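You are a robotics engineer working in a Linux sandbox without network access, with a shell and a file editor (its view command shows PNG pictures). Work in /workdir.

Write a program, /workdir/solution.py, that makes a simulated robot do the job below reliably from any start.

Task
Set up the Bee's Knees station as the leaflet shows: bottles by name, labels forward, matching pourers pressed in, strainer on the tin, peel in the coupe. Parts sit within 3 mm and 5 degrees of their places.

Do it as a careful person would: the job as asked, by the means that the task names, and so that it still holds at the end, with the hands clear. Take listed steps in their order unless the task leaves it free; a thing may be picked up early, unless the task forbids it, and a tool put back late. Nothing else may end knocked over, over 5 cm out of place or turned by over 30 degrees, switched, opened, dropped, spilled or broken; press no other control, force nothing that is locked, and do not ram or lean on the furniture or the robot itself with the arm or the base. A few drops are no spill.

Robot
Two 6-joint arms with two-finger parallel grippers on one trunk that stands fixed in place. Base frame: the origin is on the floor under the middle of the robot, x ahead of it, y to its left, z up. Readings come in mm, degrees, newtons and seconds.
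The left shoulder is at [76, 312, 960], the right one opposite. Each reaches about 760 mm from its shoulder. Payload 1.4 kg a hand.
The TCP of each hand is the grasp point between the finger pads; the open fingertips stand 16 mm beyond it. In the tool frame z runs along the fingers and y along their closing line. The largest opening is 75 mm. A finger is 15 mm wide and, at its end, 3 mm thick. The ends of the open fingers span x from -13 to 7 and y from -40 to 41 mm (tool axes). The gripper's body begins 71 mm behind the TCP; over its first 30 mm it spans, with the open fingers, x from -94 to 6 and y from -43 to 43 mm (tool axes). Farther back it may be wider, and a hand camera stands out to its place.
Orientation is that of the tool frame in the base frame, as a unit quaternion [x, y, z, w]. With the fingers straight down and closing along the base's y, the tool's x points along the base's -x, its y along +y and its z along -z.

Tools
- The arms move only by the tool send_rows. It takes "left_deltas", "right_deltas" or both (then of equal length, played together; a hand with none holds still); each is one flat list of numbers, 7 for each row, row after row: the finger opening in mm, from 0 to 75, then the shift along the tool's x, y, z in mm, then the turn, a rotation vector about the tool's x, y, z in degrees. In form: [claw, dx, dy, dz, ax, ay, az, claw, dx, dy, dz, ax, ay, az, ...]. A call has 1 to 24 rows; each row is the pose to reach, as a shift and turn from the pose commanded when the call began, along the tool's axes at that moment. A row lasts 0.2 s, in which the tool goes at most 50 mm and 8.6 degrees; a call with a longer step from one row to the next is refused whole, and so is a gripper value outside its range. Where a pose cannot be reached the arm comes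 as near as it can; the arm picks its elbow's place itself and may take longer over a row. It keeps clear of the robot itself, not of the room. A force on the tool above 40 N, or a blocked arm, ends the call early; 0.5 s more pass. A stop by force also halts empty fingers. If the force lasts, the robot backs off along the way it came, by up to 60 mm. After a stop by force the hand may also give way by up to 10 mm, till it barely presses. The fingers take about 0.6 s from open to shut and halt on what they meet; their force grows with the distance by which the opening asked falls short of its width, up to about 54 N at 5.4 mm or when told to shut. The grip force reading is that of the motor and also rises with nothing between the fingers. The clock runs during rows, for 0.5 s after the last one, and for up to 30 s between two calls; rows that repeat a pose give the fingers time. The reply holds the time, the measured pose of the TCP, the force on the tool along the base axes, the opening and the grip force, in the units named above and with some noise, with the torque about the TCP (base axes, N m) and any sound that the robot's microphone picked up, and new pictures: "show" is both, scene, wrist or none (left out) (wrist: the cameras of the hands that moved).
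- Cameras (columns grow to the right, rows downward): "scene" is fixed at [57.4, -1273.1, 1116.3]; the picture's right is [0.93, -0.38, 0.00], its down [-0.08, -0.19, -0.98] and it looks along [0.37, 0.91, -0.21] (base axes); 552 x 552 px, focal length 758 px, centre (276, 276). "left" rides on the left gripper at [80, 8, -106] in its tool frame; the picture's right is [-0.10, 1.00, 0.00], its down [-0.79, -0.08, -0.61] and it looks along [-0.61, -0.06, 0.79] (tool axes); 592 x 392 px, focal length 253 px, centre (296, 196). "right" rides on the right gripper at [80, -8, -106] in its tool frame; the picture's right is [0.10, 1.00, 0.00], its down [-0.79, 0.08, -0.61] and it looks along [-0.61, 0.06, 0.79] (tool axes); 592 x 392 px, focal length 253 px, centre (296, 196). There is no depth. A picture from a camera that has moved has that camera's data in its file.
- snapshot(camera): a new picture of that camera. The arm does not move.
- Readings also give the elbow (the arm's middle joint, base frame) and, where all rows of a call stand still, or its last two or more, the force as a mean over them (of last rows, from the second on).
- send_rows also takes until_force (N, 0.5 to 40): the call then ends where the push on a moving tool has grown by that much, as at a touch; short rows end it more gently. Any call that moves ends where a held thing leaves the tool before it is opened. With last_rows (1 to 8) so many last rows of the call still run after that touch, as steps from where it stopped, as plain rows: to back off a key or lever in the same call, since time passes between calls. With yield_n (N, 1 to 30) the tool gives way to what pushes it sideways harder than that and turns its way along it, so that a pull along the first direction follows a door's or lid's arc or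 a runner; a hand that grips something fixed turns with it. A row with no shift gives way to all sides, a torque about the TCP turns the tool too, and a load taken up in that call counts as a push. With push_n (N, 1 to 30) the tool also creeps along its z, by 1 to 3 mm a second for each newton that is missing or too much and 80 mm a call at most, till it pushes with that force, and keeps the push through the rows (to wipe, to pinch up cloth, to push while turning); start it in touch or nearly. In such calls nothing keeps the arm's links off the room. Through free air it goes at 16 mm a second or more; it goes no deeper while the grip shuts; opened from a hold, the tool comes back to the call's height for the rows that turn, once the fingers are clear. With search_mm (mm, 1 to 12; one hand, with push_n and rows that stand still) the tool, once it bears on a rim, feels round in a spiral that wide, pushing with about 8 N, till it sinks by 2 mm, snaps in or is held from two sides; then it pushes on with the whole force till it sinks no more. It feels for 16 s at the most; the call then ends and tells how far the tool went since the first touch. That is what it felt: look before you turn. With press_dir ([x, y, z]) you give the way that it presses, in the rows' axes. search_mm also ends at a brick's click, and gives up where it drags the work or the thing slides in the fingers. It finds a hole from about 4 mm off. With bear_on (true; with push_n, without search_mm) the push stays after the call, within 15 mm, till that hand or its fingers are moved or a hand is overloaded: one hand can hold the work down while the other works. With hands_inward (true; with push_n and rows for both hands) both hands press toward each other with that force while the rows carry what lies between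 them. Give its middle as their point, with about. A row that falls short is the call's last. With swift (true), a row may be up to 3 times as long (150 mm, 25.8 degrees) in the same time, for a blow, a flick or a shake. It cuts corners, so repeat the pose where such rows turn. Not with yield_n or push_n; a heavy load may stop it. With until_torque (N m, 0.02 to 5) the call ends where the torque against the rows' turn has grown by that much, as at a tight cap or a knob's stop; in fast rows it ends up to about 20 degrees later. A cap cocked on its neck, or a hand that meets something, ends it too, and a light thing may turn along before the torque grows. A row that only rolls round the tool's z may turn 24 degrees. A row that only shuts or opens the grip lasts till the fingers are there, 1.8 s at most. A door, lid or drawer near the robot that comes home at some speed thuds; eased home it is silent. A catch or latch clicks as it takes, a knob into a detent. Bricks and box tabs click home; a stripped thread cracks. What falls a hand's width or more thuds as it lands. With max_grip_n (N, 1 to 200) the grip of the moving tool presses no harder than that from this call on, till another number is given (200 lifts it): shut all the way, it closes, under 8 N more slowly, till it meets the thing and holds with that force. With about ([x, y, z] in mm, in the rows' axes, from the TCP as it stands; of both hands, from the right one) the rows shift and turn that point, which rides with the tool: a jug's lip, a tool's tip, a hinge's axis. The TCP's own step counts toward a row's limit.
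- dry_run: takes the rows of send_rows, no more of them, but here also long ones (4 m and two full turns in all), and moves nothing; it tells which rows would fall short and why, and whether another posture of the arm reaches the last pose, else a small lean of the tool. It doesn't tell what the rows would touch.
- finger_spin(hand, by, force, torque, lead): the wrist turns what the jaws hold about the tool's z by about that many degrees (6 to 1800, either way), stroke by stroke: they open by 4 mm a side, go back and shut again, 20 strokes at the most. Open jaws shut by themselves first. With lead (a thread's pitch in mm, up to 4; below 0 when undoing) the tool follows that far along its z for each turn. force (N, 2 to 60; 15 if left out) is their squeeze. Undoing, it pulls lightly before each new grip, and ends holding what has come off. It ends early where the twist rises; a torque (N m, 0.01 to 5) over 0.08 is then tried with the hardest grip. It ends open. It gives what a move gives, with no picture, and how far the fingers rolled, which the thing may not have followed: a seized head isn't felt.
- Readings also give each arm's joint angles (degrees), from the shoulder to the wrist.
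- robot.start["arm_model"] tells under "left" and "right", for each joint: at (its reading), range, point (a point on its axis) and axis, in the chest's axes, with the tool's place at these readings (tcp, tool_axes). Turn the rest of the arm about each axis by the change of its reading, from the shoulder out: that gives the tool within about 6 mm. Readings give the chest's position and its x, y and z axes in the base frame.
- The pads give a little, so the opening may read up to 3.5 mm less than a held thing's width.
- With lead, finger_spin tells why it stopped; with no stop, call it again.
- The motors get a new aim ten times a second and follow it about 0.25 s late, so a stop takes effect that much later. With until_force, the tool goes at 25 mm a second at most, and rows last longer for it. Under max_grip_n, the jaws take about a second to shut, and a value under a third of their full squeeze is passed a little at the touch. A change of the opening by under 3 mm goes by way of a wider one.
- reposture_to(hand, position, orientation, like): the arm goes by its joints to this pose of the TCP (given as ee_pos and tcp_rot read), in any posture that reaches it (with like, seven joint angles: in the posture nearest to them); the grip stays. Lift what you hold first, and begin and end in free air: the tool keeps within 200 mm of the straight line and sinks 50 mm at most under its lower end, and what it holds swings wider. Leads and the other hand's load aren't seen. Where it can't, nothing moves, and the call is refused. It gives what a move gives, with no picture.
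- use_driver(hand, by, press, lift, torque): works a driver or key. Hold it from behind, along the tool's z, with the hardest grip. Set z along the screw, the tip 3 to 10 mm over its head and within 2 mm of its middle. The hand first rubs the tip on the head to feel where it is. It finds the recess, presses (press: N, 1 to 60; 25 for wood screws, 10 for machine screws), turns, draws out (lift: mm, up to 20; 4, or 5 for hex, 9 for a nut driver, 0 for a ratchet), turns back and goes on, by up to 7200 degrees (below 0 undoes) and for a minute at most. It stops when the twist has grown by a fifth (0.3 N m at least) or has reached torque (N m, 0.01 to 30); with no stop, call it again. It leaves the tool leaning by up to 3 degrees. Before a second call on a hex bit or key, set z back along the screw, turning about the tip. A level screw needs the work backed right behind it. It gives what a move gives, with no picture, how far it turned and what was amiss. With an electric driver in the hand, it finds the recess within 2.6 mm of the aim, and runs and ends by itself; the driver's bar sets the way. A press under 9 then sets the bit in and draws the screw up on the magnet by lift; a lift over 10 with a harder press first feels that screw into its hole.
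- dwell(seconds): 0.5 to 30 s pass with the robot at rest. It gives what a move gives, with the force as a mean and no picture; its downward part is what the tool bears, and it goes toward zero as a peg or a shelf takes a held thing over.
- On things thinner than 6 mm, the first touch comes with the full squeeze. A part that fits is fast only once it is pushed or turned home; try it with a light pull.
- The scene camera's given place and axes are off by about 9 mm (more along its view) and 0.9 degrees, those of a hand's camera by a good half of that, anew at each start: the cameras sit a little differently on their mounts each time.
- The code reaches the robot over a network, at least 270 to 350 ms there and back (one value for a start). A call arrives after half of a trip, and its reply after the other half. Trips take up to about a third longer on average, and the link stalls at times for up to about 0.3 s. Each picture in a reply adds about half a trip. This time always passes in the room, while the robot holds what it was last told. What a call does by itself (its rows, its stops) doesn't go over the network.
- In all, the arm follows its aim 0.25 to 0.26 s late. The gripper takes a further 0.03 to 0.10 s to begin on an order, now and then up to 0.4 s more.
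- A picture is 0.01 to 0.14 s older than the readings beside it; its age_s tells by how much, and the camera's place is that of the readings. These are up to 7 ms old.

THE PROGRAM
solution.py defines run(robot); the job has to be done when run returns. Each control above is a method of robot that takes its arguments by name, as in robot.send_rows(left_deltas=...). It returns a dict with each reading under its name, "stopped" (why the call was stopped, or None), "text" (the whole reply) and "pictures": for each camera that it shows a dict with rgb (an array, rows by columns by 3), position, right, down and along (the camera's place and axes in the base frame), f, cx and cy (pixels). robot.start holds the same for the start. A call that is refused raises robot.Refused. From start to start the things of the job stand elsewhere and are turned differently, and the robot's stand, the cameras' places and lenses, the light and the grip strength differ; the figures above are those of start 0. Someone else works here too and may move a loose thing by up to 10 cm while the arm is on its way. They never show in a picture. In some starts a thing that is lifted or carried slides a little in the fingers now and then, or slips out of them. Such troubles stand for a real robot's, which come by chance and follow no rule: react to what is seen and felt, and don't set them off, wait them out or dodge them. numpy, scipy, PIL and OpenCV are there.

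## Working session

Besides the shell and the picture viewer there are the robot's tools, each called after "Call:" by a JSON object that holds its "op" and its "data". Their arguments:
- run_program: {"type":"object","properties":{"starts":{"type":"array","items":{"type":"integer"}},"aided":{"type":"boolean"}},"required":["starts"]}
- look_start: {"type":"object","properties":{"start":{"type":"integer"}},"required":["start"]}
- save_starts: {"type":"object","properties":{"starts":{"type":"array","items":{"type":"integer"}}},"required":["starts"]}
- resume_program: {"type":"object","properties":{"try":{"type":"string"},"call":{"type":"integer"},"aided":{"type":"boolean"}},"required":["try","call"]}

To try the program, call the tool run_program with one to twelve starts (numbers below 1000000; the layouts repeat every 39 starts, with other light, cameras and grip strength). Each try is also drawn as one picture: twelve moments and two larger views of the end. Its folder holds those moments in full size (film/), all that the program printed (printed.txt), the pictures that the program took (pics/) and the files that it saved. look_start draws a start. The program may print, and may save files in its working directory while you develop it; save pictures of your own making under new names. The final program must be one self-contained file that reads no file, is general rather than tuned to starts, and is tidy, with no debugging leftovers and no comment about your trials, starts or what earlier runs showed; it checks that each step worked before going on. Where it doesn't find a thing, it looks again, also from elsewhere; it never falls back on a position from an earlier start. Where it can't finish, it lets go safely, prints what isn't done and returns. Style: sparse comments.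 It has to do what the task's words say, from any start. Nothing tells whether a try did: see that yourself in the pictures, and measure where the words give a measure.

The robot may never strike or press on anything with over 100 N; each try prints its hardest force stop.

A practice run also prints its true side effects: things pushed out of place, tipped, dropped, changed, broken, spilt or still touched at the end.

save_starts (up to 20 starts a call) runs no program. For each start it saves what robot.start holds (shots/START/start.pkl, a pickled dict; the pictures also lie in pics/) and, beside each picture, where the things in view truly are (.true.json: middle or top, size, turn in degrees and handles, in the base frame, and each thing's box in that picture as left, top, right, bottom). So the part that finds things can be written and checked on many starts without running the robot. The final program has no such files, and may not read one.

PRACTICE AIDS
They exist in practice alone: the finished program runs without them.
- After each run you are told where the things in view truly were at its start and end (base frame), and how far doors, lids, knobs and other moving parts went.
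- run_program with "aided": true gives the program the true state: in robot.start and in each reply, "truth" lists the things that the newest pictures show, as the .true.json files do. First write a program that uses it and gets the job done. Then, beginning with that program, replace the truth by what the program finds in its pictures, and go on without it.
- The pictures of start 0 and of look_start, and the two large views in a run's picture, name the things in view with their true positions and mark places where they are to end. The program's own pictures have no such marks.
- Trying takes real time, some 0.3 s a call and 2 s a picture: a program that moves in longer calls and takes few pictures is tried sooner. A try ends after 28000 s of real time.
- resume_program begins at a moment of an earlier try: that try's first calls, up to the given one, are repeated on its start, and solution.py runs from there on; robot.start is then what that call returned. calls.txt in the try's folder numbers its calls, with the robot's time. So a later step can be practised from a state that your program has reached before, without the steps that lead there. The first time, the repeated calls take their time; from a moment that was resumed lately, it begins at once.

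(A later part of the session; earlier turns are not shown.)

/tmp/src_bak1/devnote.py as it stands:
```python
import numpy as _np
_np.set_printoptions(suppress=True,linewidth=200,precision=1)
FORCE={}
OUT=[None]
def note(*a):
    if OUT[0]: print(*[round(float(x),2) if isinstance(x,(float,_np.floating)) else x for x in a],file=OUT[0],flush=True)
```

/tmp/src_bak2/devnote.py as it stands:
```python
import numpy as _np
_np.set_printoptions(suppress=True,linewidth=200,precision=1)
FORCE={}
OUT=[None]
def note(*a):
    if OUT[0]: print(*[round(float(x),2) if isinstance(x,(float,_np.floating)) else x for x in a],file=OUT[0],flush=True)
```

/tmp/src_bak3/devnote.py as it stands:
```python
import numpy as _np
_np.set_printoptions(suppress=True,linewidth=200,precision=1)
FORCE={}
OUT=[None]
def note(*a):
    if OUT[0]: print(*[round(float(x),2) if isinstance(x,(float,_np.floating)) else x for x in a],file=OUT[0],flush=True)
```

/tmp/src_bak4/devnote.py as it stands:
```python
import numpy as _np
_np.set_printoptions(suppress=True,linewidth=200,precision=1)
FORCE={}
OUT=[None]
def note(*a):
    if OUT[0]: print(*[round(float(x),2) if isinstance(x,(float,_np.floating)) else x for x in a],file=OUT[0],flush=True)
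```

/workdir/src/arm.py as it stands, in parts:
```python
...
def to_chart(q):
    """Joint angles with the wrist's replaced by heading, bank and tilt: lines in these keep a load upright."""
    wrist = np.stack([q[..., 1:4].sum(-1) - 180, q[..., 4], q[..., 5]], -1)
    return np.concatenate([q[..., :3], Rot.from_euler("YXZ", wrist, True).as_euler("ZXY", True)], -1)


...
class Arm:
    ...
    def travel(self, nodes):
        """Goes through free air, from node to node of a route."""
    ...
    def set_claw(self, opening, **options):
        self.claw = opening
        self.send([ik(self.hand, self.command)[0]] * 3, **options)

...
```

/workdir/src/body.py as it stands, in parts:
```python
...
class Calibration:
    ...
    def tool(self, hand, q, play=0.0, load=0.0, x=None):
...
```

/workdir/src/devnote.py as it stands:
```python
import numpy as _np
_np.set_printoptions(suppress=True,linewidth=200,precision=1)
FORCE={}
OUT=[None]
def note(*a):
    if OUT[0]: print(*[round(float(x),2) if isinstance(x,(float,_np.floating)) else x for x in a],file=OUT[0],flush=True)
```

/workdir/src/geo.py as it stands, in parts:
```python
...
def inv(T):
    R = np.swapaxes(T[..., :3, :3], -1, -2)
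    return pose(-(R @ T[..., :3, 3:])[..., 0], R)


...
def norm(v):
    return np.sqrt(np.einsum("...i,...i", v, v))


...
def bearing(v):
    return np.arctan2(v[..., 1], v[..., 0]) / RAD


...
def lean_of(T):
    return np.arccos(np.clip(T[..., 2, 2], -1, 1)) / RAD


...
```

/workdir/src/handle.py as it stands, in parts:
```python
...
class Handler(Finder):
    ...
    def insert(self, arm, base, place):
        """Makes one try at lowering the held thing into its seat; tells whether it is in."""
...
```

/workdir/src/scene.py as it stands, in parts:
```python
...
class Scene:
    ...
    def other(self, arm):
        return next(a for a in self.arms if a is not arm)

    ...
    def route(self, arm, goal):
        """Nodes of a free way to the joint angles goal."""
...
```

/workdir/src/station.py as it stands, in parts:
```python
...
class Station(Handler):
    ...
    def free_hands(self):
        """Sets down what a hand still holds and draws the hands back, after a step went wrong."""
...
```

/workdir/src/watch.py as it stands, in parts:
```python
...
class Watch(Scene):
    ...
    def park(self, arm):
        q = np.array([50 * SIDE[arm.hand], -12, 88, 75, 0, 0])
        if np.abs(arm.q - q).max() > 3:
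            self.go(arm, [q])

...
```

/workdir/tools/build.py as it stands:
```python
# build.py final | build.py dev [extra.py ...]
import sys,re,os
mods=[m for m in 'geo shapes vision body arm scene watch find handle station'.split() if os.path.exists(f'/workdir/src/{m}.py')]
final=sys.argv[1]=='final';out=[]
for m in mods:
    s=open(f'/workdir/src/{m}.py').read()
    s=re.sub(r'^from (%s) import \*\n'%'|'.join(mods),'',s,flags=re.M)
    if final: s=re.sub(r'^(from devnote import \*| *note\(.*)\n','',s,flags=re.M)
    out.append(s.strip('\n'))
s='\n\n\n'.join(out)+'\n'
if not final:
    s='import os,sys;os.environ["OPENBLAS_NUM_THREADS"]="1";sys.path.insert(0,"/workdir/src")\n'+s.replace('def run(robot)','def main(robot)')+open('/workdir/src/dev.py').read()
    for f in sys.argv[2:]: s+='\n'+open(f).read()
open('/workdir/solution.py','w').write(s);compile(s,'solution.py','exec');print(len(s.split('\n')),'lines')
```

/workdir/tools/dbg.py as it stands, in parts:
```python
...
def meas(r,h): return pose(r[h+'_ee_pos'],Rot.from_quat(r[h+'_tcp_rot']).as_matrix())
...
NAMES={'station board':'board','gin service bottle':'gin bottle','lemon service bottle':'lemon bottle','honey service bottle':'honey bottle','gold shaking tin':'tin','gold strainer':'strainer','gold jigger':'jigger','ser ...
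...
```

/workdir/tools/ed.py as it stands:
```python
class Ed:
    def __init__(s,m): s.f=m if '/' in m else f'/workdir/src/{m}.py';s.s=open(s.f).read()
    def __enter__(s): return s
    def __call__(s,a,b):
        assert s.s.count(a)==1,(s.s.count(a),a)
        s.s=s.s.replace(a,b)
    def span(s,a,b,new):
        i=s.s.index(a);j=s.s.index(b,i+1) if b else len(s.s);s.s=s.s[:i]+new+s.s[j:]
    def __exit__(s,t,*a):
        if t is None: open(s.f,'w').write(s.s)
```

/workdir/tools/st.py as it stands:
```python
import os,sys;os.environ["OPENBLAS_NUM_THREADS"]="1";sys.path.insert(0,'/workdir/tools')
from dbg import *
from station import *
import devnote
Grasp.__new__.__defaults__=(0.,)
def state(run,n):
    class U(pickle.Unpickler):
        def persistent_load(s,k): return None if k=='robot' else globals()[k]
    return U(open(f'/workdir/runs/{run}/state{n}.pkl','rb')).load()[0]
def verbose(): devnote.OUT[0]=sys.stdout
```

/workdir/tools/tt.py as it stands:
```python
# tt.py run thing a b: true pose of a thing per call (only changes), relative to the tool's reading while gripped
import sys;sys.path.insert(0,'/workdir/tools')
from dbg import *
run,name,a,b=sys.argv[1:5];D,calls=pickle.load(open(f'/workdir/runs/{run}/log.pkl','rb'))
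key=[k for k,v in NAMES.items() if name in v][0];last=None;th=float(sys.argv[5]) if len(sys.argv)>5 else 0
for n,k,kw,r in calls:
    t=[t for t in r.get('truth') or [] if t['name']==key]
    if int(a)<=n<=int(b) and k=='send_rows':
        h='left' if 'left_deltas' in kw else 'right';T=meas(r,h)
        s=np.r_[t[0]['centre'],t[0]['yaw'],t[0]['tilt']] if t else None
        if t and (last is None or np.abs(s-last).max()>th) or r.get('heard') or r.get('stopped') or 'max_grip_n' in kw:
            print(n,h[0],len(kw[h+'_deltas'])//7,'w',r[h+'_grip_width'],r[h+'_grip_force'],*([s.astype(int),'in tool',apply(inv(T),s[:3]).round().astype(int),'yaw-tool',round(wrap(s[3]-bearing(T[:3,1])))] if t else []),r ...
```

```bash
cd /workdir; cat > /tmp/y4.py <<'EOF'
import sys;sys.path.insert(0,'/workdir/tools')
from st import *
import glob,re
for run in sorted(r for p in ('032','033','034') for r in glob.glob(f'/workdir/runs/{p}*')):
    D,calls=pickle.load(open(run+'/log.pkl','rb'));D.sort(key=lambda d:d['n']);tr={};H=[]
    for n,k,kw,r in calls:
        for t in r.get('truth') or []: tr[t['name']]=t
        H.append(dict(tr))
    for n,k,kw,r in calls:
        if 'snap' in (r.get('heard') or ''):
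            g=max(m for m,_,kw2,_ in calls[:n] if 'max_grip_n' in kw2);h='left' if 'left_deltas' in kw else 'right'
            name=min((p for p in NAMES if p.endswith('pourer')),key=lambda p:norm(np.array(H[n-1][p]['centre'])-r[h+'_ee_pos']))
            turn=H[g-1][name]['yaw']-H[g-2][name]['yaw']
            if abs(turn)>=2:
                A,B=meas(calls[g-2][3],h),meas(calls[g-1][3],h)
                print(run[-12:],name,g,turn,(inv(A)@B)[:3,3],'heading',bearing(A[:3,2]).round(),lean_of(A).round(),H[g-2][name]['centre'],H[g-1][name]['centre'],[e['n'] for e in D if e['n']<g][-1])
EOF
python /tmp/y4.py
```

```text
/033_start14 yellow pourer 736 2.0 [ 0.85 -0.33  1.49] heading 43.0 143.0 [440.0, -69.0, 944.0] [440.0, -68.0, 944.0] 732
/033_start24 orange pourer 725 4.0 [ 0.33 -0.64  1.41] heading 38.0 141.0 [512.0, -193.0, 944.0] [512.0, -193.0, 944.0] 721
/033_start28 green pourer 562 -2.0 [ 1.49 -0.59  1.73] heading -42.0 138.0 [482.0, 99.0, 944.0] [482.0, 98.0, 944.0] 558
/034_start35 yellow pourer 607 4.0 [ 0.63 -0.21  2.81] heading 42.0 138.0 [515.0, -67.0, 944.0] [515.0, -67.0, 944.0] 603
```

```bash
cd /workdir; cat > /tmp/y5.py <<'EOF'
import sys;sys.path.insert(0,'/workdir/tools')
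from st import *
import glob,re
R={}
for run in sorted(r for p in ('033','034') for r in glob.glob(f'/workdir/runs/{p}*')):
    D,calls=pickle.load(open(run+'/log.pkl','rb'))
    for n,k,kw,r in calls:
        if 'max_grip_n' in kw:
            h='left' if 'left_deltas' in kw else 'right';A,B=meas(calls[n-2][3],h),meas(r,h)
            R.setdefault(kw['max_grip_n'],[]).append((inv(A)@B)[:3,3])
        if k=='dwell' and calls[n-2][1]=='send_rows' and len(list(calls[n-2][2].values())[0])<22:
            h='left' if 'left_deltas' in calls[n-2][2] else 'right';R.setdefault('dwell',[]).append((inv(meas(calls[n-2][3],h))@meas(r,h))[:3,3])
for k,v in R.items(): print(k,len(v),np.mean(v,0),np.std(v,0),np.percentile(norm(np.array(v)),[50,90,100]))
EOF
python /tmp/y5.py
```

```text
dwell 572 [0.03 0.01 0.05] [0.34 0.37 0.31] [0.24 0.94 2.8 ]
200 120 [0.01 0.02 0.45] [0.83 0.53 0.53] [0.86 1.83 3.54]
25 162 [ 0.16 -0.18  0.87] [1.18 0.79 0.65] [1.63 2.55 3.85]
12 21 [ 0.87 -0.19  1.18] [0.84 0.99 0.55] [1.81 2.71 3.29]
4 26 [0.1  0.25 0.67] [0.65 0.91 0.95] [1.14 2.5  4.34]
```

```bash
cd /workdir; cat > /tmp/e4.py <<'EOF'
import sys,re;sys.path.insert(0,'/workdir/tools')
from ed import Ed
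with Ed('arm') as e:
    e("        self.target = self.tool()\n\n    def reading","        self.target, self.trail = self.tool(), np.zeros((0, 6))\n\n    def reading")
    e("        shift, turn = (24.0, 6.0) if self.held else (38.0, 7.5)\n","        (shift, turn), self.trail = (24.0, 6.0) if self.held else (38.0, 7.5), nodes[:-1]\n")
with Ed('scene') as e:
    e('''    def route(self, arm, goal):
        """Nodes of a free way to the joint angles goal."""''','''    def route(self, arm, goal, tight):
        """Nodes of a free way to the joint angles goal, through narrow gaps only if it may be tight."""''')
    e("for margin, n in ((24, 0), (24, 30), (20, 80), (14, 80), (9, 120)):","for margin, n in [(24, 0), (24, 30), (20, 80)] + [(14, 80), (9, 120)] * tight:")
    e("extra = to_chart(np.vstack([q[room > 1], goal]))","extra = np.vstack([arm.trail[:0 if arm.held else None], to_chart(np.vstack([q[room > 1], goal]))])")
with Ed('watch') as e:
    e('''        for _ in range(4):
            try:
                return arm.travel(self.route(arm, choices[0]))''','''        for attempt in range(5):
            try:
                return arm.travel(self.route(arm, choices[0], attempt > 2 or len(choices) == 1))''')
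    e('''    def develop(self''','''    def make_way(self, arm):
        """Parks the other arm if it can be done, and first this one if that is what bars it."""
        with contextlib.suppress(Trouble):
            return self.park(self.other(arm))
        if not arm.held and not arm.near:
            self.park(arm)
            self.park(self.other(arm))

    def develop(self''')
    e('''            self.park(self.other(arm))
            if self.board''','''            self.make_way(arm)
            if self.board''')
    e('''        self.park(self.other(arm))
        views, need''','''        self.make_way(arm)
        views, need''')
with Ed('find') as e:
    e("self.park(self.other(arm))","self.make_way(arm)")
with Ed('handle') as e:
    e('''        with contextlib.suppress(Trouble):
            self.park(self.other(arm))
''','''        self.make_way(arm)
''')
    e.s=e.s.replace("self.park(self.other(arm))","self.make_way(arm)")
    e('''        arm.set_claw(0.0, max_grip_n=shape.squeeze)
''','''        # The arm creeps on for a moment, and would roll the thing if a finger touched it by then.
        arm.set_claw(grasp.width + 5.5)
        arm.set_claw(0.0, max_grip_n=shape.squeeze)
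''')
with Ed('station') as e:
    e('''        for _ in range(3):
            with contextlib.suppress(Trouble, ValueError):
                self.free_hands()
                for arm in self.arms:
                    self.park(arm)
''','''        for arm in self.arms * 3:
            with contextlib.suppress(Trouble, ValueError):
                self.free_hands()
                self.park(arm)
''')
with Ed('dev') as e:
    e("dict(sounds='',","dict(trail=np.zeros((0,6)),sounds='',")
EOF
python /tmp/e4.py; grep -n "park(" src/*.py | grep -v "explore\|x_"; python tools/build.py dev; sed -n 344,421p src/shapes.py
```

```text
src/station.py:181:                self.park(arm)
src/watch.py:25:    def park(self, arm):
src/watch.py:33:            return self.park(self.other(arm))
src/watch.py:35:            self.park(arm)
src/watch.py:36:            self.park(self.other(arm))
2260 lines
    PROFILE = [(20.0, 0), (9.5, 35), (8.3, 42), (23.3, 92)]
    RIM = (23.1, 92.3, 0.45)
    outline = ring(*RIM[:2], 24)
    gap = Turned([(0, 0)] + PROFILE + [(22, 92), (8, 44), (0, 44)])

    def edges(self, eye):
        body = np.vstack([contour(self.PROFILE, np.r_[3:33:4, 46:90:4], eye), crease(ring(*self.PROFILE[0], 24), eye, facing=(-0.1, 2))])
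        return np.vstack([past_disc(body, eye, *self.RIM[:2]), tube(self.outline, eye, self.RIM[2], 0.7)])

    def grasps(self):
        heading, tilt = grid(AROUND, (0, 15, 30, 45, 55, 65))
        return grasp_table((pinches(heading, tilt, 80, pad=(-2, 0, 6)), 70, 46, np.abs(tilt - 25) / 90))


class Coupe(Shape):
    bounds = ((-45, -45, 0), (45, 45, 118))
    round = True
    mass = 0.12
    PROFILE = [(34.1, 0), (34.1, 2), (10.0, 7), (4.8, 15), (4.8, 56), (7.0, 65), (17.5, 71), (32.5, 81),
               (41.0, 93), (44.7, 106), (44.5, 118)]
    RIM = (43.3, 116.4, 1.4)
    outline = ring(*RIM[:2], 40)
    FLOOR = 68.0
    gap = Turned(hollow(PROFILE, 3, FLOOR))

    def edges(self, eye):
        return np.vstack([tube(self.outline, eye, self.RIM[2]),
                          contour(self.PROFILE, np.r_[18:56:5, 72:114:4], eye, weight=0.5),
                          crease(ring(*self.PROFILE[1]), eye, weight=0.5)])

    def grasps(self):
        heading, tilt, side = grid(AROUND, (0, 15, 30, 45, 55), (1, -1))
        return grasp_table((pinches(heading, tilt, 105, aside=42.5 * side, pad=(-5, 0, 3)), 24, 4, np.abs(tilt - 15) / 60))


class Strainer(Shape):
    bounds = ((-36, -47, 0), (110, 47, 12))
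    mass, squeeze, push = 0.04, 200, 1.5
    hover, depth, slack = 18.0, 10.0, 3.2
    DISC, TOP = 34.0, 11.2
    HANDLE = [(38, -8.2), (101, -10.5), (108.5, -4.5), (108.5, 4.5), (101, 10.5), (38, 8.2)]
    EAR = (120.0, 36.0, 50.0, 6.0)

    def __init__(self):
        super().__init__()
        disc = ring(self.DISC, self.TOP, 48)
        turn, near, far, half = self.EAR
        a = np.abs(bearing(disc[0]))
        ear = np.array([(near, -half, self.TOP), (far, -half, self.TOP), (far, half, self.TOP), (near, half, self.TOP)])
        curves = [[c[(a > 18) & (np.abs(a - turn) > 14)] for c in disc],
                  strokes([(x, y, self.TOP) for x, y in self.HANDLE], step=5, closed=False)]
        curves += [strokes(ear @ rot("z", s * turn).T, step=4, closed=False) for s in (1, -1)]
        self.outline = [np.vstack(part) for part in zip(*curves)]

    def edges(self, eye):
        return crease(self.outline, eye)

    def gap(self, p):
        ear = np.stack([p[..., 0], np.abs(p[..., 1]), p[..., 2]], -1) @ rot("z", self.EAR[0])
        disc = box_gap(np.stack([np.hypot(p[..., 0], p[..., 1]), p[..., 2]], -1), (0, 5.7), (self.DISC, 5.7))
        return np.minimum(disc, np.minimum(box_gap(p, (70, 0, 10.6), (40, 9, 1)), box_gap(ear, (40, 0, 10.6), (10, 6, 1))))

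    def grasps(self):
        heading, tilt, x = grid((0.0, 180.0), (-30, -15, 0, 10, 20, 30, 45), (54, 62, 70))
        return grasp_table((pinches(heading, tilt, 2.0, x), 38, 17, (tilt / 19) ** 2 + (x - 54) / 20))


class Dish(Shape):
    bounds = ((-32, -32, 0), (32, 32, 8))
    round = True
    FLOOR = 3.5
    outline = ring(32.1, 7.6, 40)
    gap = Turned([(0, 0), (24, 0), (32, 6), (32, 8), (22, FLOOR), (0, FLOOR)])

    def edges(self, eye):
        return crease(self.outline, eye, (0, -0.3, -0.7))
```

```bash
cd /workdir; cat tools/build.py; sed -n 1,45p src/geo.py
```

```text
# build.py final | build.py dev [extra.py ...]
import sys,re,os
mods=[m for m in 'geo shapes vision body arm scene watch find handle station'.split() if os.path.exists(f'/workdir/src/{m}.py')]
final=sys.argv[1]=='final';out=[]
for m in mods:
    s=open(f'/workdir/src/{m}.py').read()
    s=re.sub(r'^from (%s) import \*\n'%'|'.join(mods),'',s,flags=re.M)
    if final: s=re.sub(r'^(from devnote import \*| *note\(.*)\n','',s,flags=re.M)
    out.append(s.strip('\n'))
s='\n\n\n'.join(out)+'\n'
if not final:
    s='import os,sys;os.environ["OPENBLAS_NUM_THREADS"]="1";sys.path.insert(0,"/workdir/src")\n'+s.replace('def run(robot)','def main(robot)')+open('/workdir/src/dev.py').read()
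    for f in sys.argv[2:]: s+='\n'+open(f).read()
open('/workdir/solution.py','w').write(s);compile(s,'solution.py','exec');print(len(s.split('\n')),'lines')
"""Sets up the Bee's Knees station in the leaflet's order. Lengths are in mm, angles in degrees."""
import contextlib
import itertools
from collections import namedtuple

import cv2
import numpy as np
from scipy import ndimage
from scipy.optimize import linear_sum_assignment
from scipy.sparse import csgraph
from scipy.spatial import distance
from scipy.spatial.transform import Rotation as Rot

RNG = np.random.default_rng(0)
RAD = np.pi / 180
UP = np.array([0.0, 0.0, 1.0])
DOWN = np.diag([-1.0, 1.0, -1.0])
TABLE = 740.0
from devnote import *


class Trouble(Exception):
    """A step did not work out."""


class Slip(Trouble):
    """A thing has left the fingers."""


# ---------------------------------------------------------------- poses

def rot(axis, deg):
    a = np.asarray(deg, float) * RAD
    i, j, k = {"x": (1, 2, 0), "y": (2, 0, 1), "z": (0, 1, 2)}[axis]
    R = np.zeros(a.shape + (3, 3))
    R[..., i, i] = R[..., j, j] = np.cos(a)
    R[..., j, i], R[..., i, j], R[..., k, k] = np.sin(a), -np.sin(a), 1.0
    return R


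def rotvec(v):
    return Rot.from_rotvec(v, degrees=True).as_matrix()


def logrot(R):
```

Call:
{"op": "run_program", "data": {"starts": [8,0,5,9,10,12,16,18,19,21], "aided": true}}

```text
start 8: the program ran to its end; ended at 2601 s after 1353 calls; force stops 0; side effects: none; picture: runs/035_start8/film.png
truly, at the start (base frame, mm): station board middle [364.0, -14.0, 752.0], turned -91.0 degrees; gin service bottle middle [483.0, 209.0, 825.0], turned -89.0 degrees; lemon service bottle middle [461.0, 312.0, 825.0], turned 121.0 degrees; honey service bottle middle [309.0, 236.0, 825.0], turned -6.0 degrees; gold shaking tin middle [439.0, -429.0, 800.0], turned 54.0 degrees; gold strainer middle [297.0, -352.0, 746.0], turned -179.0 degrees; gold jigger middle [560.0, 222.0, 786.0], turned 137.0 degrees; service coupe middle [308.0, 377.0, 799.0], turned 28.0 degrees; lemon peel curl middle [304.0, -481.0, 752.0], turned -75.0 degrees; green pourer middle [353.0, -240.0, 788.0], turned -97.0 degrees; yellow pourer middle [238.0, -256.0, 782.0], turned 43.0 degrees; orange pourer middle [423.0, -249.0, 788.0], turned -97.0 degrees; peel dish middle [305.0, -480.0, 744.0], turned -95.0 degrees; pourer holder middle [353.0, -241.0, 752.0], turned -97.0 degrees; station leaflet middle [584.0, -50.0, 873.0], turned -90.0 degrees; cobbler cap middle [280.0, -780.0, 752.0], turned -90.0 degrees
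truly, at the end (base frame, mm): station board middle [364.0, -14.0, 752.0], turned -91.0 degrees; gin service bottle middle [421.0, 80.0, 834.0], turned -91.0 degrees; lemon service bottle middle [421.0, -16.0, 834.0], turned -90.0 degrees; honey service bottle middle [419.0, -109.0, 834.0], turned -90.0 degrees; gold shaking tin middle [315.0, 82.0, 809.0], turned 127.0 degrees; gold strainer middle [315.0, 121.0, 865.0], turned 89.0 degrees; gold jigger middle [315.0, -13.0, 795.0], turned -134.0 degrees; service coupe middle [312.0, -108.0, 808.0], turned -137.0 degrees; lemon peel curl middle [312.0, -109.0, 829.0], turned 89.0 degrees; green pourer middle [421.0, 80.0, 943.0], turned -91.0 degrees; yellow pourer middle [421.0, -15.0, 943.0], turned -90.0 degrees; orange pourer middle [419.0, -108.0, 943.0], turned -89.0 degrees; peel dish middle [305.0, -480.0, 744.0], turned -95.0 degrees; ice guard middle [470.0, 660.0, 796.0], turned -90.0 degrees; pourer holder middle [353.0, -241.0, 752.0], turned -97.0 degrees; cobbler cap middle [280.0, -780.0, 752.0], turned -90.0 degrees
The station is set up.
real 2327 cpu 121 calls 1353 pics 230

start 0: the program ran to its end; ended at 2749 s after 1512 calls; force stops 0; side effects: none; picture: runs/035_start0/film.png
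truly, at the start (base frame, mm): station board middle [480.0, -45.0, 752.0], turned -90.0 degrees; gin service bottle middle [663.0, 230.0, 825.0], turned -99.0 degrees; lemon service bottle middle [571.0, 263.0, 825.0], turned 102.0 degrees; honey service bottle middle [546.0, 166.0, 825.0], turned 88.0 degrees; gold shaking tin middle [691.0, -406.0, 800.0], turned -167.0 degrees; gold strainer middle [477.0, -365.0, 746.0], turned -180.0 degrees; gold jigger middle [565.0, 383.0, 786.0], turned 145.0 degrees; service coupe middle [449.0, 294.0, 799.0], turned 175.0 degrees; lemon peel curl middle [420.0, -489.0, 752.0], turned -67.0 degrees; green pourer middle [502.0, -263.0, 788.0], turned -85.0 degrees; yellow pourer middle [432.0, -269.0, 788.0], turned -85.0 degrees; orange pourer middle [572.0, -257.0, 788.0], turned -85.0 degrees; pourer holder middle [502.0, -264.0, 752.0], turned -85.0 degrees; sugar lump middle [430.0, 593.0, 752.0], turned -75.0 degrees; sugar lump middle [430.0, 627.0, 752.0], turned -105.0 degrees; sugar dish middle [430.0, 610.0, 744.0], turned -90.0 degrees
truly, at the end (base frame, mm): station board middle [480.0, -45.0, 752.0], turned -90.0 degrees; gin service bottle middle [536.0, 49.0, 834.0], turned -91.0 degrees; lemon service bottle middle [536.0, -45.0, 834.0], turned -89.0 degrees; honey service bottle middle [537.0, -140.0, 834.0], turned -90.0 degrees; gold shaking tin middle [431.0, 51.0, 809.0], turned -120.0 degrees; gold strainer middle [433.0, 88.0, 865.0], turned 90.0 degrees; gold jigger middle [431.0, -46.0, 795.0], turned 70.0 degrees; service coupe middle [431.0, -141.0, 808.0], turned 77.0 degrees; lemon peel curl middle [431.0, -141.0, 828.0], turned 90.0 degrees; green pourer middle [536.0, 50.0, 943.0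], turned -90.0 degrees; yellow pourer middle [536.0, -44.0, 943.0], turned -89.0 degrees; orange pourer middle [537.0, -139.0, 943.0], turned -89.0 degrees; peel dish middle [421.0, -488.0, 744.0], turned -87.0 degrees; sugar lump middle [430.0, 593.0, 752.0], turned -75.0 degrees; sugar dish middle [430.0, 610.0, 744.0], turned -90.0 degrees
The station is set up.
real 2540 cpu 128 calls 1512 pics 266

start 5: the program ran to its end; ended at 2748 s after 1486 calls; force stops 0; side effects: none; picture: runs/035_start5/film.png
truly, at the start (base frame, mm): station board middle [497.0, -100.0, 752.0], turned -95.0 degrees; gin service bottle middle [678.0, 170.0, 825.0], turned -97.0 degrees; lemon service bottle middle [654.0, 285.0, 825.0], turned 99.0 degrees; honey service bottle middle [530.0, 129.0, 825.0], turned 78.0 degrees; gold shaking tin middle [674.0, -475.0, 800.0], turned -54.0 degrees; gold strainer middle [459.0, -409.0, 746.0], turned 180.0 degrees; gold jigger middle [419.0, 188.0, 786.0], turned 102.0 degrees; service coupe middle [468.0, 311.0, 799.0], turned 49.0 degrees; lemon peel curl middle [403.0, -511.0, 752.0], turned -71.0 degrees; green pourer middle [500.0, -309.0, 788.0], turned -90.0 degrees; yellow pourer middle [387.0, -292.0, 782.0], turned -180.0 degrees; orange pourer middle [706.0, -363.0, 782.0], turned 70.0 degrees; pourer holder middle [500.0, -310.0, 752.0], turned -90.0 degrees; peel dish middle [405.0, -510.0, 744.0], turned -91.0 degrees; station leaflet middle [734.0, -100.0, 873.0], turned -90.0 degrees
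truly, at the end (base frame, mm): station board middle [497.0, -100.0, 752.0], turned -95.0 degrees; gin service bottle middle [560.0, -10.0, 834.0], turned -94.0 degrees; lemon service bottle middle [553.0, -106.0, 834.0], turned -95.0 degrees; honey service bottle middle [545.0, -200.0, 834.0], turned -95.0 degrees; gold shaking tin middle [456.0, 0.0, 809.0], turned -18.0 degrees; gold strainer middle [460.0, 36.0, 865.0], turned 85.0 degrees; gold jigger middle [447.0, -94.0, 795.0], turned 137.0 degrees; service coupe middle [439.0, -191.0, 808.0], turned -55.0 degrees; lemon peel curl middle [439.0, -191.0, 829.0], turned 84.0 degrees; green pourer middle [560.0, -9.0, 943.0], turned -94.0 degrees; yellow pourer middle [553.0, -105.0, 943.0], turned -94.0 degrees; orange pourer middle [545.0, -199.0, 943.0], turned -95.0 degrees; peel dish middle [405.0, -510.0, 744.0], turned -91.0 degrees; sugar lump middle [430.0, 543.0, 752.0], turned -75.0 degrees; sugar lump middle [430.0, 577.0, 752.0], turned -105.0 degrees; sugar dish middle [430.0, 560.0, 744.0], turned -90.0 degrees
The station is set up.
real 2488 cpu 132 calls 1486 pics 261

start 9: the program ran to its end; ended at 2700 s after 1452 calls; force stops 0; side effects: none; picture: runs/035_start9/film.png
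truly, at the start (base frame, mm): station board middle [360.0, -59.0, 752.0], turned -92.0 degrees; gin service bottle middle [531.0, 286.0, 825.0], turned 66.0 degrees; lemon service bottle middle [284.0, 258.0, 825.0], turned 1.0 degrees; honey service bottle middle [394.0, 197.0, 825.0], turned -66.0 degrees; gold shaking tin middle [517.0, -418.0, 800.0], turned -89.0 degrees; gold strainer middle [368.0, -354.0, 746.0], turned 178.0 degrees; gold jigger middle [305.0, 155.0, 786.0], turned 60.0 degrees; service coupe middle [305.0, 384.0, 799.0], turned 9.0 degrees; lemon peel curl middle [384.0, -482.0, 752.0], turned -79.0 degrees; green pourer middle [350.0, -259.0, 788.0], turned -90.0 degrees; yellow pourer middle [208.0, -210.0, 782.0], turned -134.0 degrees; orange pourer middle [420.0, -259.0, 788.0], turned -90.0 degrees; pourer holder middle [350.0, -260.0, 752.0], turned -90.0 degrees; station leaflet middle [584.0, -50.0, 873.0], turned -90.0 degrees
truly, at the end (base frame, mm): station board middle [360.0, -59.0, 752.0], turned -92.0 degrees; gin service bottle middle [418.0, 34.0, 834.0], turned -90.0 degrees; lemon service bottle middle [417.0, -61.0, 834.0], turned -91.0 degrees; honey service bottle middle [415.0, -155.0, 834.0], turned -91.0 degrees; gold shaking tin middle [311.0, 37.0, 809.0], turned -21.0 degrees; gold strainer middle [313.0, 74.0, 865.0], turned 88.0 degrees; gold jigger middle [311.0, -57.0, 795.0], turned 29.0 degrees; service coupe middle [307.0, -151.0, 808.0], turned -163.0 degrees; lemon peel curl middle [308.0, -151.0, 829.0], turned 88.0 degrees; green pourer middle [418.0, 35.0, 943.0], turned -92.0 degrees; yellow pourer middle [417.0, -60.0, 943.0], turned -89.0 degrees; orange pourer middle [415.0, -154.0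, 943.0], turned -90.0 degrees; sugar lump middle [280.0, 593.0, 752.0], turned -75.0 degrees; sugar dish middle [280.0, 610.0, 744.0], turned -90.0 degrees; peel dish middle [386.0, -481.0, 744.0], turned -99.0 degrees; fountain finial middle [360.0, 690.0, 756.0], turned -90.0 degrees
The station is set up.
real 2493 cpu 130 calls 1452 pics 246

start 10: the program ran to its end; ended at 2565 s after 1428 calls; force stops 0; side effects: none; picture: runs/035_start10/film.png
truly, at the start (base frame, mm): station board middle [385.0, -43.0, 752.0], turned -92.0 degrees; gin service bottle middle [519.0, 215.0, 825.0], turned -83.0 degrees; lemon service bottle middle [500.0, 383.0, 825.0], turned 98.0 degrees; honey service bottle middle [431.0, 195.0, 825.0], turned -67.0 degrees; gold shaking tin middle [514.0, -346.0, 800.0], turned 11.0 degrees; gold strainer middle [362.0, -361.0, 746.0], turned -177.0 degrees; gold jigger middle [469.0, 304.0, 786.0], turned 167.0 degrees; service coupe middle [334.0, 338.0, 799.0], turned -106.0 degrees; lemon peel curl middle [323.0, -465.0, 752.0], turned -54.0 degrees; green pourer middle [400.0, -259.0, 788.0], turned -90.0 degrees; yellow pourer middle [288.0, -250.0, 782.0], turned 153.0 degrees; orange pourer middle [539.0, -246.0, 770.0], turned -49.0 degrees; peel dish middle [324.0, -464.0, 744.0], turned -74.0 degrees; pourer holder middle [400.0, -260.0, 752.0], turned -90.0 degrees; cobbler cap middle [330.0, -780.0, 752.0], turned -90.0 degrees; station leaflet middle [634.0, -50.0, 873.0], turned -90.0 degrees
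truly, at the end (base frame, mm): station board middle [385.0, -43.0, 752.0], turned -92.0 degrees; gin service bottle middle [445.0, 48.0, 834.0], turned -92.0 degrees; lemon service bottle middle [440.0, -46.0, 834.0], turned -93.0 degrees; honey service bottle middle [438.0, -141.0, 834.0], turned -93.0 degrees; gold shaking tin middle [339.0, 53.0, 809.0], turned 68.0 degrees; gold strainer middle [342.0, 91.0, 865.0], turned 88.0 degrees; gold jigger middle [334.0, -42.0, 795.0], turned 54.0 degrees; service coupe middle [331.0, -135.0, 808.0], turned 114.0 degrees; lemon peel curl middle [331.0, -133.0, 829.0], turned 88.0 degrees; green pourer middle [445.0, 49.0, 943.0], turned -94.0 degrees; yellow pourer middle [440.0, -45.0, 943.0], turned -91.0 degrees; orange pourer middle [438.0, -140.0, 943.0], turned -92.0 degrees; sugar lump middle [330.0, 593.0, 752.0], turned -75.0 degrees; peel dish middle [324.0, -464.0, 744.0], turned -74.0 degrees; sugar lump middle [330.0, 627.0, 752.0], turned -105.0 degrees; sugar dish middle [330.0, 610.0, 744.0], turned -90.0 degrees
The station is set up.
real 2390 cpu 134 calls 1428 pics 239

start 12: the program ran to its end; ended at 2761 s after 1557 calls; force stops 0; side effects: none; picture: runs/035_start12/film.png
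truly, at the start (base frame, mm): station board middle [498.0, -26.0, 752.0], turned -90.0 degrees; gin service bottle middle [767.0, 213.0, 825.0], turned 71.0 degrees; lemon service bottle middle [548.0, 323.0, 825.0], turned -147.0 degrees; honey service bottle middle [570.0, 180.0, 825.0], turned -163.0 degrees; gold shaking tin middle [666.0, -437.0, 800.0], turned 153.0 degrees; gold strainer middle [474.0, -357.0, 746.0], turned 180.0 degrees; gold jigger middle [454.0, 215.0, 786.0], turned 161.0 degrees; service coupe middle [418.0, 321.0, 799.0], turned -61.0 degrees; lemon peel curl middle [481.0, -475.0, 752.0], turned -76.0 degrees; green pourer middle [489.0, -251.0, 788.0], turned -100.0 degrees; yellow pourer middle [420.0, -239.0, 788.0], turned -100.0 degrees; orange pourer middle [558.0, -263.0, 788.0], turned -100.0 degrees; pourer holder middle [489.0, -252.0, 752.0], turned -100.0 degrees; station leaflet middle [720.0, -122.0, 873.0], turned -88.0 degrees
truly, at the end (base frame, mm): station board middle [498.0, -27.0, 752.0], turned -90.0 degrees; gin service bottle middle [553.0, 69.0, 834.0], turned -90.0 degrees; lemon service bottle middle [554.0, -26.0, 834.0], turned -91.0 degrees; honey service bottle middle [553.0, -121.0, 834.0], turned -89.0 degrees; gold shaking tin middle [450.0, 70.0, 809.0], turned -150.0 degrees; gold strainer middle [449.0, 108.0, 865.0], turned 89.0 degrees; gold jigger middle [449.0, -27.0, 795.0], turned -170.0 degrees; service coupe middle [448.0, -121.0, 808.0], turned -171.0 degrees; lemon peel curl middle [450.0, -120.0, 829.0], turned 90.0 degrees; green pourer middle [553.0, 70.0, 943.0], turned -90.0 degrees; yellow pourer middle [554.0, -25.0, 943.0], turned -89.0 degrees; orange pourer middle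 [553.0, -120.0, 943.0], turned -89.0 degrees; sugar lump middle [430.0, 593.0, 752.0], turned -75.0 degrees; sugar lump middle [430.0, 627.0, 752.0], turned -105.0 degrees; sugar dish middle [430.0, 610.0, 744.0], turned -90.0 degrees; peel dish middle [483.0, -475.0, 744.0], turned -96.0 degrees
The station is set up.
real 2539 cpu 127 calls 1557 pics 267

start 16: the program ran to its end; ended at 2340 s after 1270 calls; force stops 0; side effects: none; picture: runs/035_start16/film.png
truly, at the start (base frame, mm): station board middle [514.0, -53.0, 752.0], turned -93.0 degrees; gin service bottle middle [608.0, 249.0, 825.0], turned -62.0 degrees; lemon service bottle middle [707.0, 367.0, 825.0], turned -35.0 degrees; honey service bottle middle [453.0, 150.0, 825.0], turned -1.0 degrees; gold shaking tin middle [682.0, -373.0, 800.0], turned 17.0 degrees; gold strainer middle [542.0, -384.0, 746.0], turned 93.0 degrees; gold jigger middle [404.0, 271.0, 786.0], turned 92.0 degrees; service coupe middle [533.0, 383.0, 799.0], turned -100.0 degrees; lemon peel curl middle [402.0, -467.0, 752.0], turned -71.0 degrees; green pourer middle [472.0, -262.0, 788.0], turned -87.0 degrees; yellow pourer middle [402.0, -266.0, 788.0], turned -87.0 degrees; orange pourer middle [542.0, -257.0, 788.0], turned -87.0 degrees; peel dish middle [404.0, -467.0, 744.0], turned -91.0 degrees; pourer holder middle [472.0, -262.0, 752.0], turned -87.0 degrees; cobbler cap middle [430.0, -780.0, 752.0], turned -90.0 degrees
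truly, at the end (base frame, mm): station board middle [514.0, -53.0, 752.0], turned -93.0 degrees; gin service bottle middle [575.0, 39.0, 834.0], turned -93.0 degrees; lemon service bottle middle [570.0, -57.0, 834.0], turned -93.0 degrees; honey service bottle middle [564.0, -151.0, 834.0], turned -93.0 degrees; gold shaking tin middle [662.0, -354.0, 773.0], turned -2.0 degrees; gold strainer middle [542.0, -384.0, 746.0], turned 93.0 degrees; gold jigger middle [404.0, 271.0, 786.0], turned 92.0 degrees; service coupe middle [533.0, 383.0, 799.0], turned -100.0 degrees; lemon peel curl middle [402.0, -467.0, 752.0], turned -71.0 degrees; green pourer middle [575.0, 40.0, 943.0], turned -93.0 degrees; yellow pourer middle [570.0, -56.0, 943.0], turned -92.0 degrees; orange pourer middle [564.0, -150.0, 943.0], turned -93.0 degrees; station leaflet middle [734.0, -49.0, 873.0], turned -90.0 degrees; pourer holder middle [471.0, -262.0, 752.0], turned -87.0 degrees; peel dish middle [404.0, -467.0, 744.0], turned -91.0 degrees
Stopped: the right arm has no free way.
Not in place: tin, strainer, jigger, coupe, peel.
real 2077 cpu 229 calls 1270 pics 281

start 18: the program ran to its end; ended at 2716 s after 1422 calls; force stops 0; side effects: none; picture: runs/035_start18/film.png
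truly, at the start (base frame, mm): station board middle [494.0, 110.0, 752.0], turned -88.0 degrees; gin service bottle middle [703.0, 352.0, 825.0], turned -180.0 degrees; lemon service bottle middle [586.0, 481.0, 825.0], turned 128.0 degrees; honey service bottle middle [511.0, 338.0, 825.0], turned -97.0 degrees; gold shaking tin middle [762.0, -226.0, 800.0], turned -162.0 degrees; gold strainer middle [494.0, -211.0, 746.0], turned 177.0 degrees; gold jigger middle [710.0, 443.0, 786.0], turned 156.0 degrees; service coupe middle [457.0, 441.0, 799.0], turned 77.0 degrees; lemon peel curl middle [501.0, -336.0, 752.0], turned -77.0 degrees; green pourer middle [500.0, -109.0, 788.0], turned -90.0 degrees; yellow pourer middle [371.0, -208.0, 782.0], turned -48.0 degrees; orange pourer middle [570.0, -109.0, 788.0], turned -90.0 degrees; peel dish middle [503.0, -336.0, 744.0], turned -98.0 degrees; cobbler cap middle [430.0, -630.0, 752.0], turned -90.0 degrees; cobbler tin middle [520.0, -680.0, 795.0], turned -90.0 degrees; sugar lump middle [430.0, 743.0, 752.0], turned -75.0 degrees
truly, at the end (base frame, mm): station board middle [494.0, 110.0, 752.0], turned -88.0 degrees; gin service bottle middle [548.0, 208.0, 834.0], turned -89.0 degrees; lemon service bottle middle [551.0, 112.0, 834.0], turned -88.0 degrees; honey service bottle middle [555.0, 17.0, 834.0], turned -88.0 degrees; gold shaking tin middle [439.0, 205.0, 809.0], turned -133.0 degrees; gold strainer middle [439.0, 242.0, 865.0], turned 92.0 degrees; gold jigger middle [445.0, 108.0, 795.0], turned 178.0 degrees; service coupe middle [449.0, 14.0, 808.0], turned 23.0 degrees; lemon peel curl middle [448.0, 12.0, 829.0], turned 93.0 degrees; green pourer middle [548.0, 209.0, 943.0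], turned -90.0 degrees; yellow pourer middle [551.0, 113.0, 943.0], turned -89.0 degrees; orange pourer middle [555.0, 18.0, 943.0], turned -88.0 degrees; cobbler cap middle [430.0, -630.0, 752.0], turned -90.0 degrees
The station is set up.
real 2449 cpu 123 calls 1422 pics 255

start 19: the program ran to its end; ended at 8119 s after 4219 calls; force stops 0; side effects: none; picture: runs/035_start19/film.png
truly, at the start (base frame, mm): station board middle [458.0, 17.0, 752.0], turned -91.0 degrees; gin service bottle middle [591.0, 279.0, 825.0], turned -9.0 degrees; lemon service bottle middle [582.0, 377.0, 825.0], turned -44.0 degrees; honey service bottle middle [466.0, 267.0, 825.0], turned -90.0 degrees; gold shaking tin middle [646.0, -331.0, 800.0], turned 131.0 degrees; gold strainer middle [395.0, -311.0, 746.0], turned 0.0 degrees; gold jigger middle [368.0, 223.0, 786.0], turned 35.0 degrees; service coupe middle [391.0, 384.0, 799.0], turned -107.0 degrees; green pourer middle [450.0, -209.0, 788.0], turned -90.0 degrees; yellow pourer middle [334.0, -196.0, 782.0], turned 13.0 degrees; orange pourer middle [583.0, -232.0, 754.0], turned 54.0 degrees; pourer holder middle [450.0, -210.0, 752.0], turned -90.0 degrees; station leaflet middle [684.0, 0.0, 873.0], turned -90.0 degrees; peel dish middle [382.0, -449.0, 744.0], turned -107.0 degrees
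truly, at the end (base frame, mm): station board middle [458.0, 17.0, 752.0], turned -91.0 degrees; gin service bottle middle [517.0, 111.0, 834.0], turned -92.0 degrees; lemon service bottle middle [514.0, 15.0, 834.0], turned -92.0 degrees; honey service bottle middle [511.0, -80.0, 834.0], turned -92.0 degrees; gold shaking tin middle [411.0, 113.0, 809.0], turned 171.0 degrees; gold strainer middle [411.0, 150.0, 865.0], turned 89.0 degrees; gold jigger middle [411.0, 259.0, 762.0], turned -43.0 degrees; service coupe middle [391.0, 384.0, 799.0], turned -107.0 degrees; lemon peel curl middle [380.0, -449.0, 752.0], turned -87.0 degrees; green pourer middle [517.0, 112.0, 943.0], turned -92.0 degrees; yellow pourer middle [514.0, 16.0, 943.0], turned -92.0 degrees; orange pourer middle [511.0, -79.0, 943.0], turned -90.0 degrees; peel dish middle [382.0, -449.0, 744.0], turned -107.0 degrees; cobbler cap middle [380.0, -730.0, 752.0], turned -90.0 degrees
Stopped: the jigger is not to be found.
Not in place: jigger, coupe, peel.
real 5566 cpu 356 calls 4219 pics 1003

start 21: the program ran to its end; ended at 2578 s after 1441 calls; force stops 0; side effects: none; picture: runs/035_start21/film.png
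truly, at the start (base frame, mm): station board middle [447.0, -49.0, 752.0], turned -88.0 degrees; gin service bottle middle [670.0, 179.0, 825.0], turned 42.0 degrees; lemon service bottle middle [565.0, 304.0, 825.0], turned 70.0 degrees; honey service bottle middle [483.0, 155.0, 825.0], turned 169.0 degrees; gold shaking tin middle [586.0, -403.0, 800.0], turned -112.0 degrees; gold strainer middle [411.0, -412.0, 746.0], turned 179.0 degrees; gold jigger middle [408.0, 180.0, 786.0], turned -82.0 degrees; service coupe middle [456.0, 288.0, 799.0], turned -13.0 degrees; lemon peel curl middle [472.0, -554.0, 752.0], turned -41.0 degrees; green pourer middle [450.0, -309.0, 788.0], turned -90.0 degrees; yellow pourer middle [321.0, -305.0, 782.0], turned -48.0 degrees; orange pourer middle [520.0, -309.0, 788.0], turned -90.0 degrees; sugar lump middle [380.0, 543.0, 752.0], turned -75.0 degrees; sugar dish middle [380.0, 560.0, 744.0], turned -90.0 degrees; sugar lump middle [380.0, 577.0, 752.0], turned -105.0 degrees; pourer holder middle [450.0, -310.0, 752.0], turned -90.0 degrees
truly, at the end (base frame, mm): station board middle [447.0, -49.0, 752.0], turned -88.0 degrees; gin service bottle middle [500.0, 47.0, 834.0], turned -87.0 degrees; lemon service bottle middle [503.0, -47.0, 834.0], turned -88.0 degrees; honey service bottle middle [507.0, -142.0, 834.0], turned -88.0 degrees; gold shaking tin middle [393.0, 45.0, 809.0], turned -56.0 degrees; gold strainer middle [392.0, 81.0, 865.0], turned 92.0 degrees; gold jigger middle [397.0, -51.0, 795.0], turned -41.0 degrees; service coupe middle [401.0, -146.0, 808.0], turned -22.0 degrees; lemon peel curl middle [401.0, -147.0, 829.0], turned 94.0 degrees; green pourer middle [500.0, 48.0, 943.0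], turned -87.0 degrees; yellow pourer middle [503.0, -46.0, 943.0], turned -88.0 degrees; orange pourer middle [507.0, -141.0, 943.0], turned -87.0 degrees; sugar lump middle [380.0, 543.0, 752.0], turned -75.0 degrees; sugar lump middle [380.0, 577.0, 752.0], turned -105.0 degrees; sugar dish middle [380.0, 560.0, 744.0], turned -90.0 degrees; fountain finial middle [460.0, 640.0, 756.0], turned -90.0 degrees
The station is set up.
real 2368 cpu 123 calls 1441 pics 246
```

```bash
cd /workdir; for s in 16 19; do python tools/ev.py 035_start$s 3000 | head -1 | sed 's/.*|ti@/ti@/' | cut -c1-700; done; python tools/tt.py 035_start16 tin 700 1270 3 | head -20; python tools/tt.py 035_start19 jigger 1100 1700 3 | head -20
```

```text
ti@729 R55 <767 stopped in row 12 (right hand): the held thing left the tool> <TROUBLE tin slipped out of fingers> <REFIND tin is not where it was> <barred right arm has no free way > <TROUBLE tin is not to be found> <REFIND tin is not where it was> <barred left arm has no free way > <TROUBLE tin is not to be found> <barred right arm has no free way > <REFIND right arm has no free way> <barred right arm has no free way > <TROUBLE right arm has no free way> <barred right arm has no free way > <REFIND right arm has no free way> <barred right arm has no free way > <TROUBLE right arm has no free way> <barred right arm has no free way > <REFIND right arm has no free way> <barred right arm has no 
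ti@1036 R45 |st@1179 R45 |ji@1261 L30 F <TROUBLE jigger is not where it was> <SET DOWN jigger > <1294 stopped in row 1 (left hand): the held thing left the tool;> <TROUBLE jigger slipped out of fingers> F <REFIND jigger is not where it was> <TROUBLE jigger is not to be found> F <REFIND jigger is not where it was> <TROUBLE jigger is not to be found> <REFIND jigger is not where it was> <barred left arm has no free way > <TROUBLE jigger is not to be found> <REFIND jigger is not where it was> <barred right arm has no free way > <TROUBLE jigger is not to be found> <REFIND jigger is not where it was> <barred right arm stopped: it is off its way > <TROUBLE jigger is not to be found> <REFIND jigger 
701 r 2 w 50.4 0.1 [ 682 -373  800   17    0] in tool [ 157 -243   64] yaw-tool -114  
705 r 3 w 28.6 22.2 [ 682 -373  800   17    0] in tool [ 149 -243   52] yaw-tool -113  
709 r 2 w 28.6 22.6 [ 682 -373  800   17    0] in tool [ 144 -244   56] yaw-tool -112 snap 
761 r 3 w 5.2 25.1 [ 680 -374  800   14    0] in tool [ 58 -23  43] yaw-tool -88  
763 r 2 w 5.2 24.9 [ 676 -373  807   14    1] in tool [ 60 -23  44] yaw-tool -88  
764 r 3 w 5.2 25.1 [ 678 -373  827   14    1] in tool [ 60 -25  44] yaw-tool -88  
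767 r 23 w 0.0 46.1 [ 662 -354  773   -2   85] in tool [268 -22 183] yaw-tool -109  stopped in row 12 (r
1100 l 7 w 0.0 30.3 [368 223 786  35   0] in tool [120 179 242] yaw-tool -21  
1206 r 3 w 16.8 51.8 [368 223 786  35   0] in tool [ 15 532 -58] yaw-tool -54  
1288 l 3 w 45.8 13.8 [367 223 787  35   0] in tool [26  0 46] yaw-tool -32  
1289 l 1 w 45.8 13.9 [366 223 793  35   0] in tool [26  0 47] yaw-tool -32  
1290 l 2 w 45.8 13.7 [366 223 802  35   1] in tool [25 -1 47] yaw-tool -33  
1291 l 2 w 43.2 0.1 [367 224 799  27   1] in tool [37 -2 64] yaw-tool -41  
1294 l 6 w 0.0 21.6 [411 259 762 -43  88] in tool [ 39  45 113] yaw-tool -111  stopped in row 1 (le
```

```bash
cd /workdir; python - <<'EOF'
import pickle
V,calls=pickle.load(open('/workdir/runs/035_start19/log.pkl','rb'))
for n,k,kw,r in calls[1286:1298]:
    t=[x for x in (r.get('truth') or []) if x['name']=='gold jigger']
    print(n,k,r.get('clock'),r.get('left_ee_pos'),r.get('left_grip_width'),r.get('left_grip_force'),r.get('heard'),t and (t[0]['centre'],t[0]['yaw'],t[0].get('tilt')))
V,calls=pickle.load(open('/workdir/runs/035_start16/log.pkl','rb'))
for n,k,kw,r in calls[759:770]:
    t=[x for x in (r.get('truth') or []) if x['name']=='gold shaking tin']
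    print(n,k,r.get('clock'),r.get('right_ee_pos'),r.get('right_grip_width'),r.get('right_grip_force'),r.get('heard'),t and (t[0]['centre'],t[0]['yaw'],t[0].get('tilt')))
EOF
grep -v "step\|pin \|search" runs/035_start16/notes.txt | cut -c1-110 | uniq -c | grep -n "REFIND the right arm" -B14 -m1; ls runs/035_start16/state* runs/035_start19/state* | tr '\n' ' '
```

```text
1287 send_rows 2323.3 [364.7, 221.7, 840.1] 51.4 0.0 None ([368.0, 223.0, 786.0], 35.0, 0)
1288 send_rows 2325.3 [364.7, 221.6, 840.0] 45.8 13.8 None ([367.0, 223.0, 787.0], 35.0, 0)
1289 send_rows 2326.3 [363.1, 221.4, 846.4] 45.8 13.9 None ([366.0, 223.0, 793.0], 35.0, 0)
1290 send_rows 2327.6 [363.5, 223.0, 855.6] 45.8 13.7 None ([366.0, 223.0, 802.0], 35.0, 1)
1291 send_rows 2328.9 [365.4, 223.0, 873.0] 43.2 0.1 None ([367.0, 224.0, 799.0], 27.0, 1)
1292 dwell 2330.3 [367.2, 221.4, 876.3] 25.4 0.0 None ([411.0, 259.0, 762.0], -43.0, 88)
1293 snapshot None None None None None ([411.0, 259.0, 762.0], -43.0, 88)
1294 send_rows 2332.2 [367.9, 222.1, 876.4] 0.0 21.6 None ([411.0, 259.0, 762.0], -43.0, 88)
1295 reposture_to 2333.4 [367.9, 222.1, 876.4] 0.0 21.9 None ([411.0, 259.0, 762.0], -43.0, 88)
1296 send_rows 2335.6 [367.5, 230.7, 988.5] 0.0 21.7 None ([411.0, 259.0, 762.0], -43.0, 88)
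1297 send_rows 2338.1 [420.0, 320.2, 880.3] 0.0 20.9 None ([411.0, 259.0, 762.0], -43.0, 88)
1298 send_rows 2339.9 [384.1, 304.2, 847.5] 0.0 21.4 None ([411.0, 259.0, 762.0], -43.0, 88)
760 send_rows 1364.5 [668.9, -346.3, 869.2] 10.4 0.1 None ([682.0, -373.0, 800.0], 17.0, 0)
761 send_rows 1366.1 [669.1, -346.4, 869.5] 5.2 25.1 None ([680.0, -374.0, 800.0], 14.0, 0)
762 send_rows 1367.6 [669.2, -347.0, 871.5] 5.2 25.1 None ([680.0, -373.0, 800.0], 14.0, 0)
763 send_rows 1368.8 [666.0, -345.0, 878.7] 5.2 24.9 None ([676.0, -373.0, 807.0], 14.0, 1)
764 send_rows 1370.2 [667.0, -343.3, 899.1] 5.2 25.1 None ([678.0, -373.0, 827.0], 14.0, 1)
765 dwell 1371.5 [667.1, -343.4, 898.7] 5.2 24.6 None ([678.0, -373.0, 827.0], 14.0, 1)
766 snapshot None None None None None ([678.0, -373.0, 827.0], 14.0, 1)
767 send_rows 1375.4 [624.4, -306.0, 1092.9] 0.0 46.1 None ([662.0, -354.0, 773.0], -2.0, 85)
768 reposture_to 1376.5 [624.3, -305.9, 1092.2] 0.0 45.8 None ([662.0, -354.0, 773.0], -2.0, 85)
769 send_rows 1378.5 [590.8, -352.8, 1152.8] 0.0 46.1 None ([662.0, -354.0, 773.0], -2.0, 85)
770 send_rows 1382.0 [523.6, -332.6, 1079.9] 0.0 46.2 None ([662.0, -354.0, 773.0], -2.0, 85)
839-      1 1260  look left board 121.3 0.66 0.9 [-0.3 -0.6  0.3 -0.  -0.  -0.1]
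840-      1   route left 24 2
841-      1   route right 24 2
842-      1 1264  look right board 52.1 0.77 1.03 [ 0.6 -0.1 -0.   0.  -0.  -0. ]
843-      1   route right 24 2
844-      1 1267  look right board 0.0 0.0 0.0 [0. 0. 0. 0. 0. 0.]
845-      1   route right 24 2
846-      1 1270  look right board 32.6 0.69 0.43 [-0.1  0.1 -0.   0.   0.   0. ]
847-      1 TROUBLE the tin is not to be found
848-      1   barred the right arm has no free way [ 4.4 24.4 60.7 67.3  3.9 82.8]
849-      1   barred the right arm has no free way [ -6.3  36.8  44.8  76.6 -10.6 -97.2]
850-      1   barred the right arm has no free way [-11.1  36.4  40.7  68.1  -7.3 -51.5]
851-      1   barred the right arm has no free way [  7.5  26.8  69.5  15.1 -43.8  39.1]
852-      1   barred the right arm has no free way [ 11.7  24.9  69.   63.1 -28.8  87.7]
853:      1 REFIND the right arm has no free way
runs/035_start16/state108.pkl runs/035_start16/state1270.pkl runs/035_start16/state193.pkl runs/035_start16/state274.pkl runs/035_start16/state378.pkl runs/035_start16/state499.pkl runs/035_start16/state614.pkl runs/035_start16/state729.pkl runs/035_start19/state1036.pkl runs/035_start19/state104.pkl runs/035_start19/state1179.pkl runs/035_start19/state1261.pkl runs/035_start19/state202.pkl runs/035_start19/state369.pkl runs/035_start19/state4219.pkl runs/035_start19/state465.pkl runs/035_start19/state587.pkl runs/035_start19/state797.pkl 
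```

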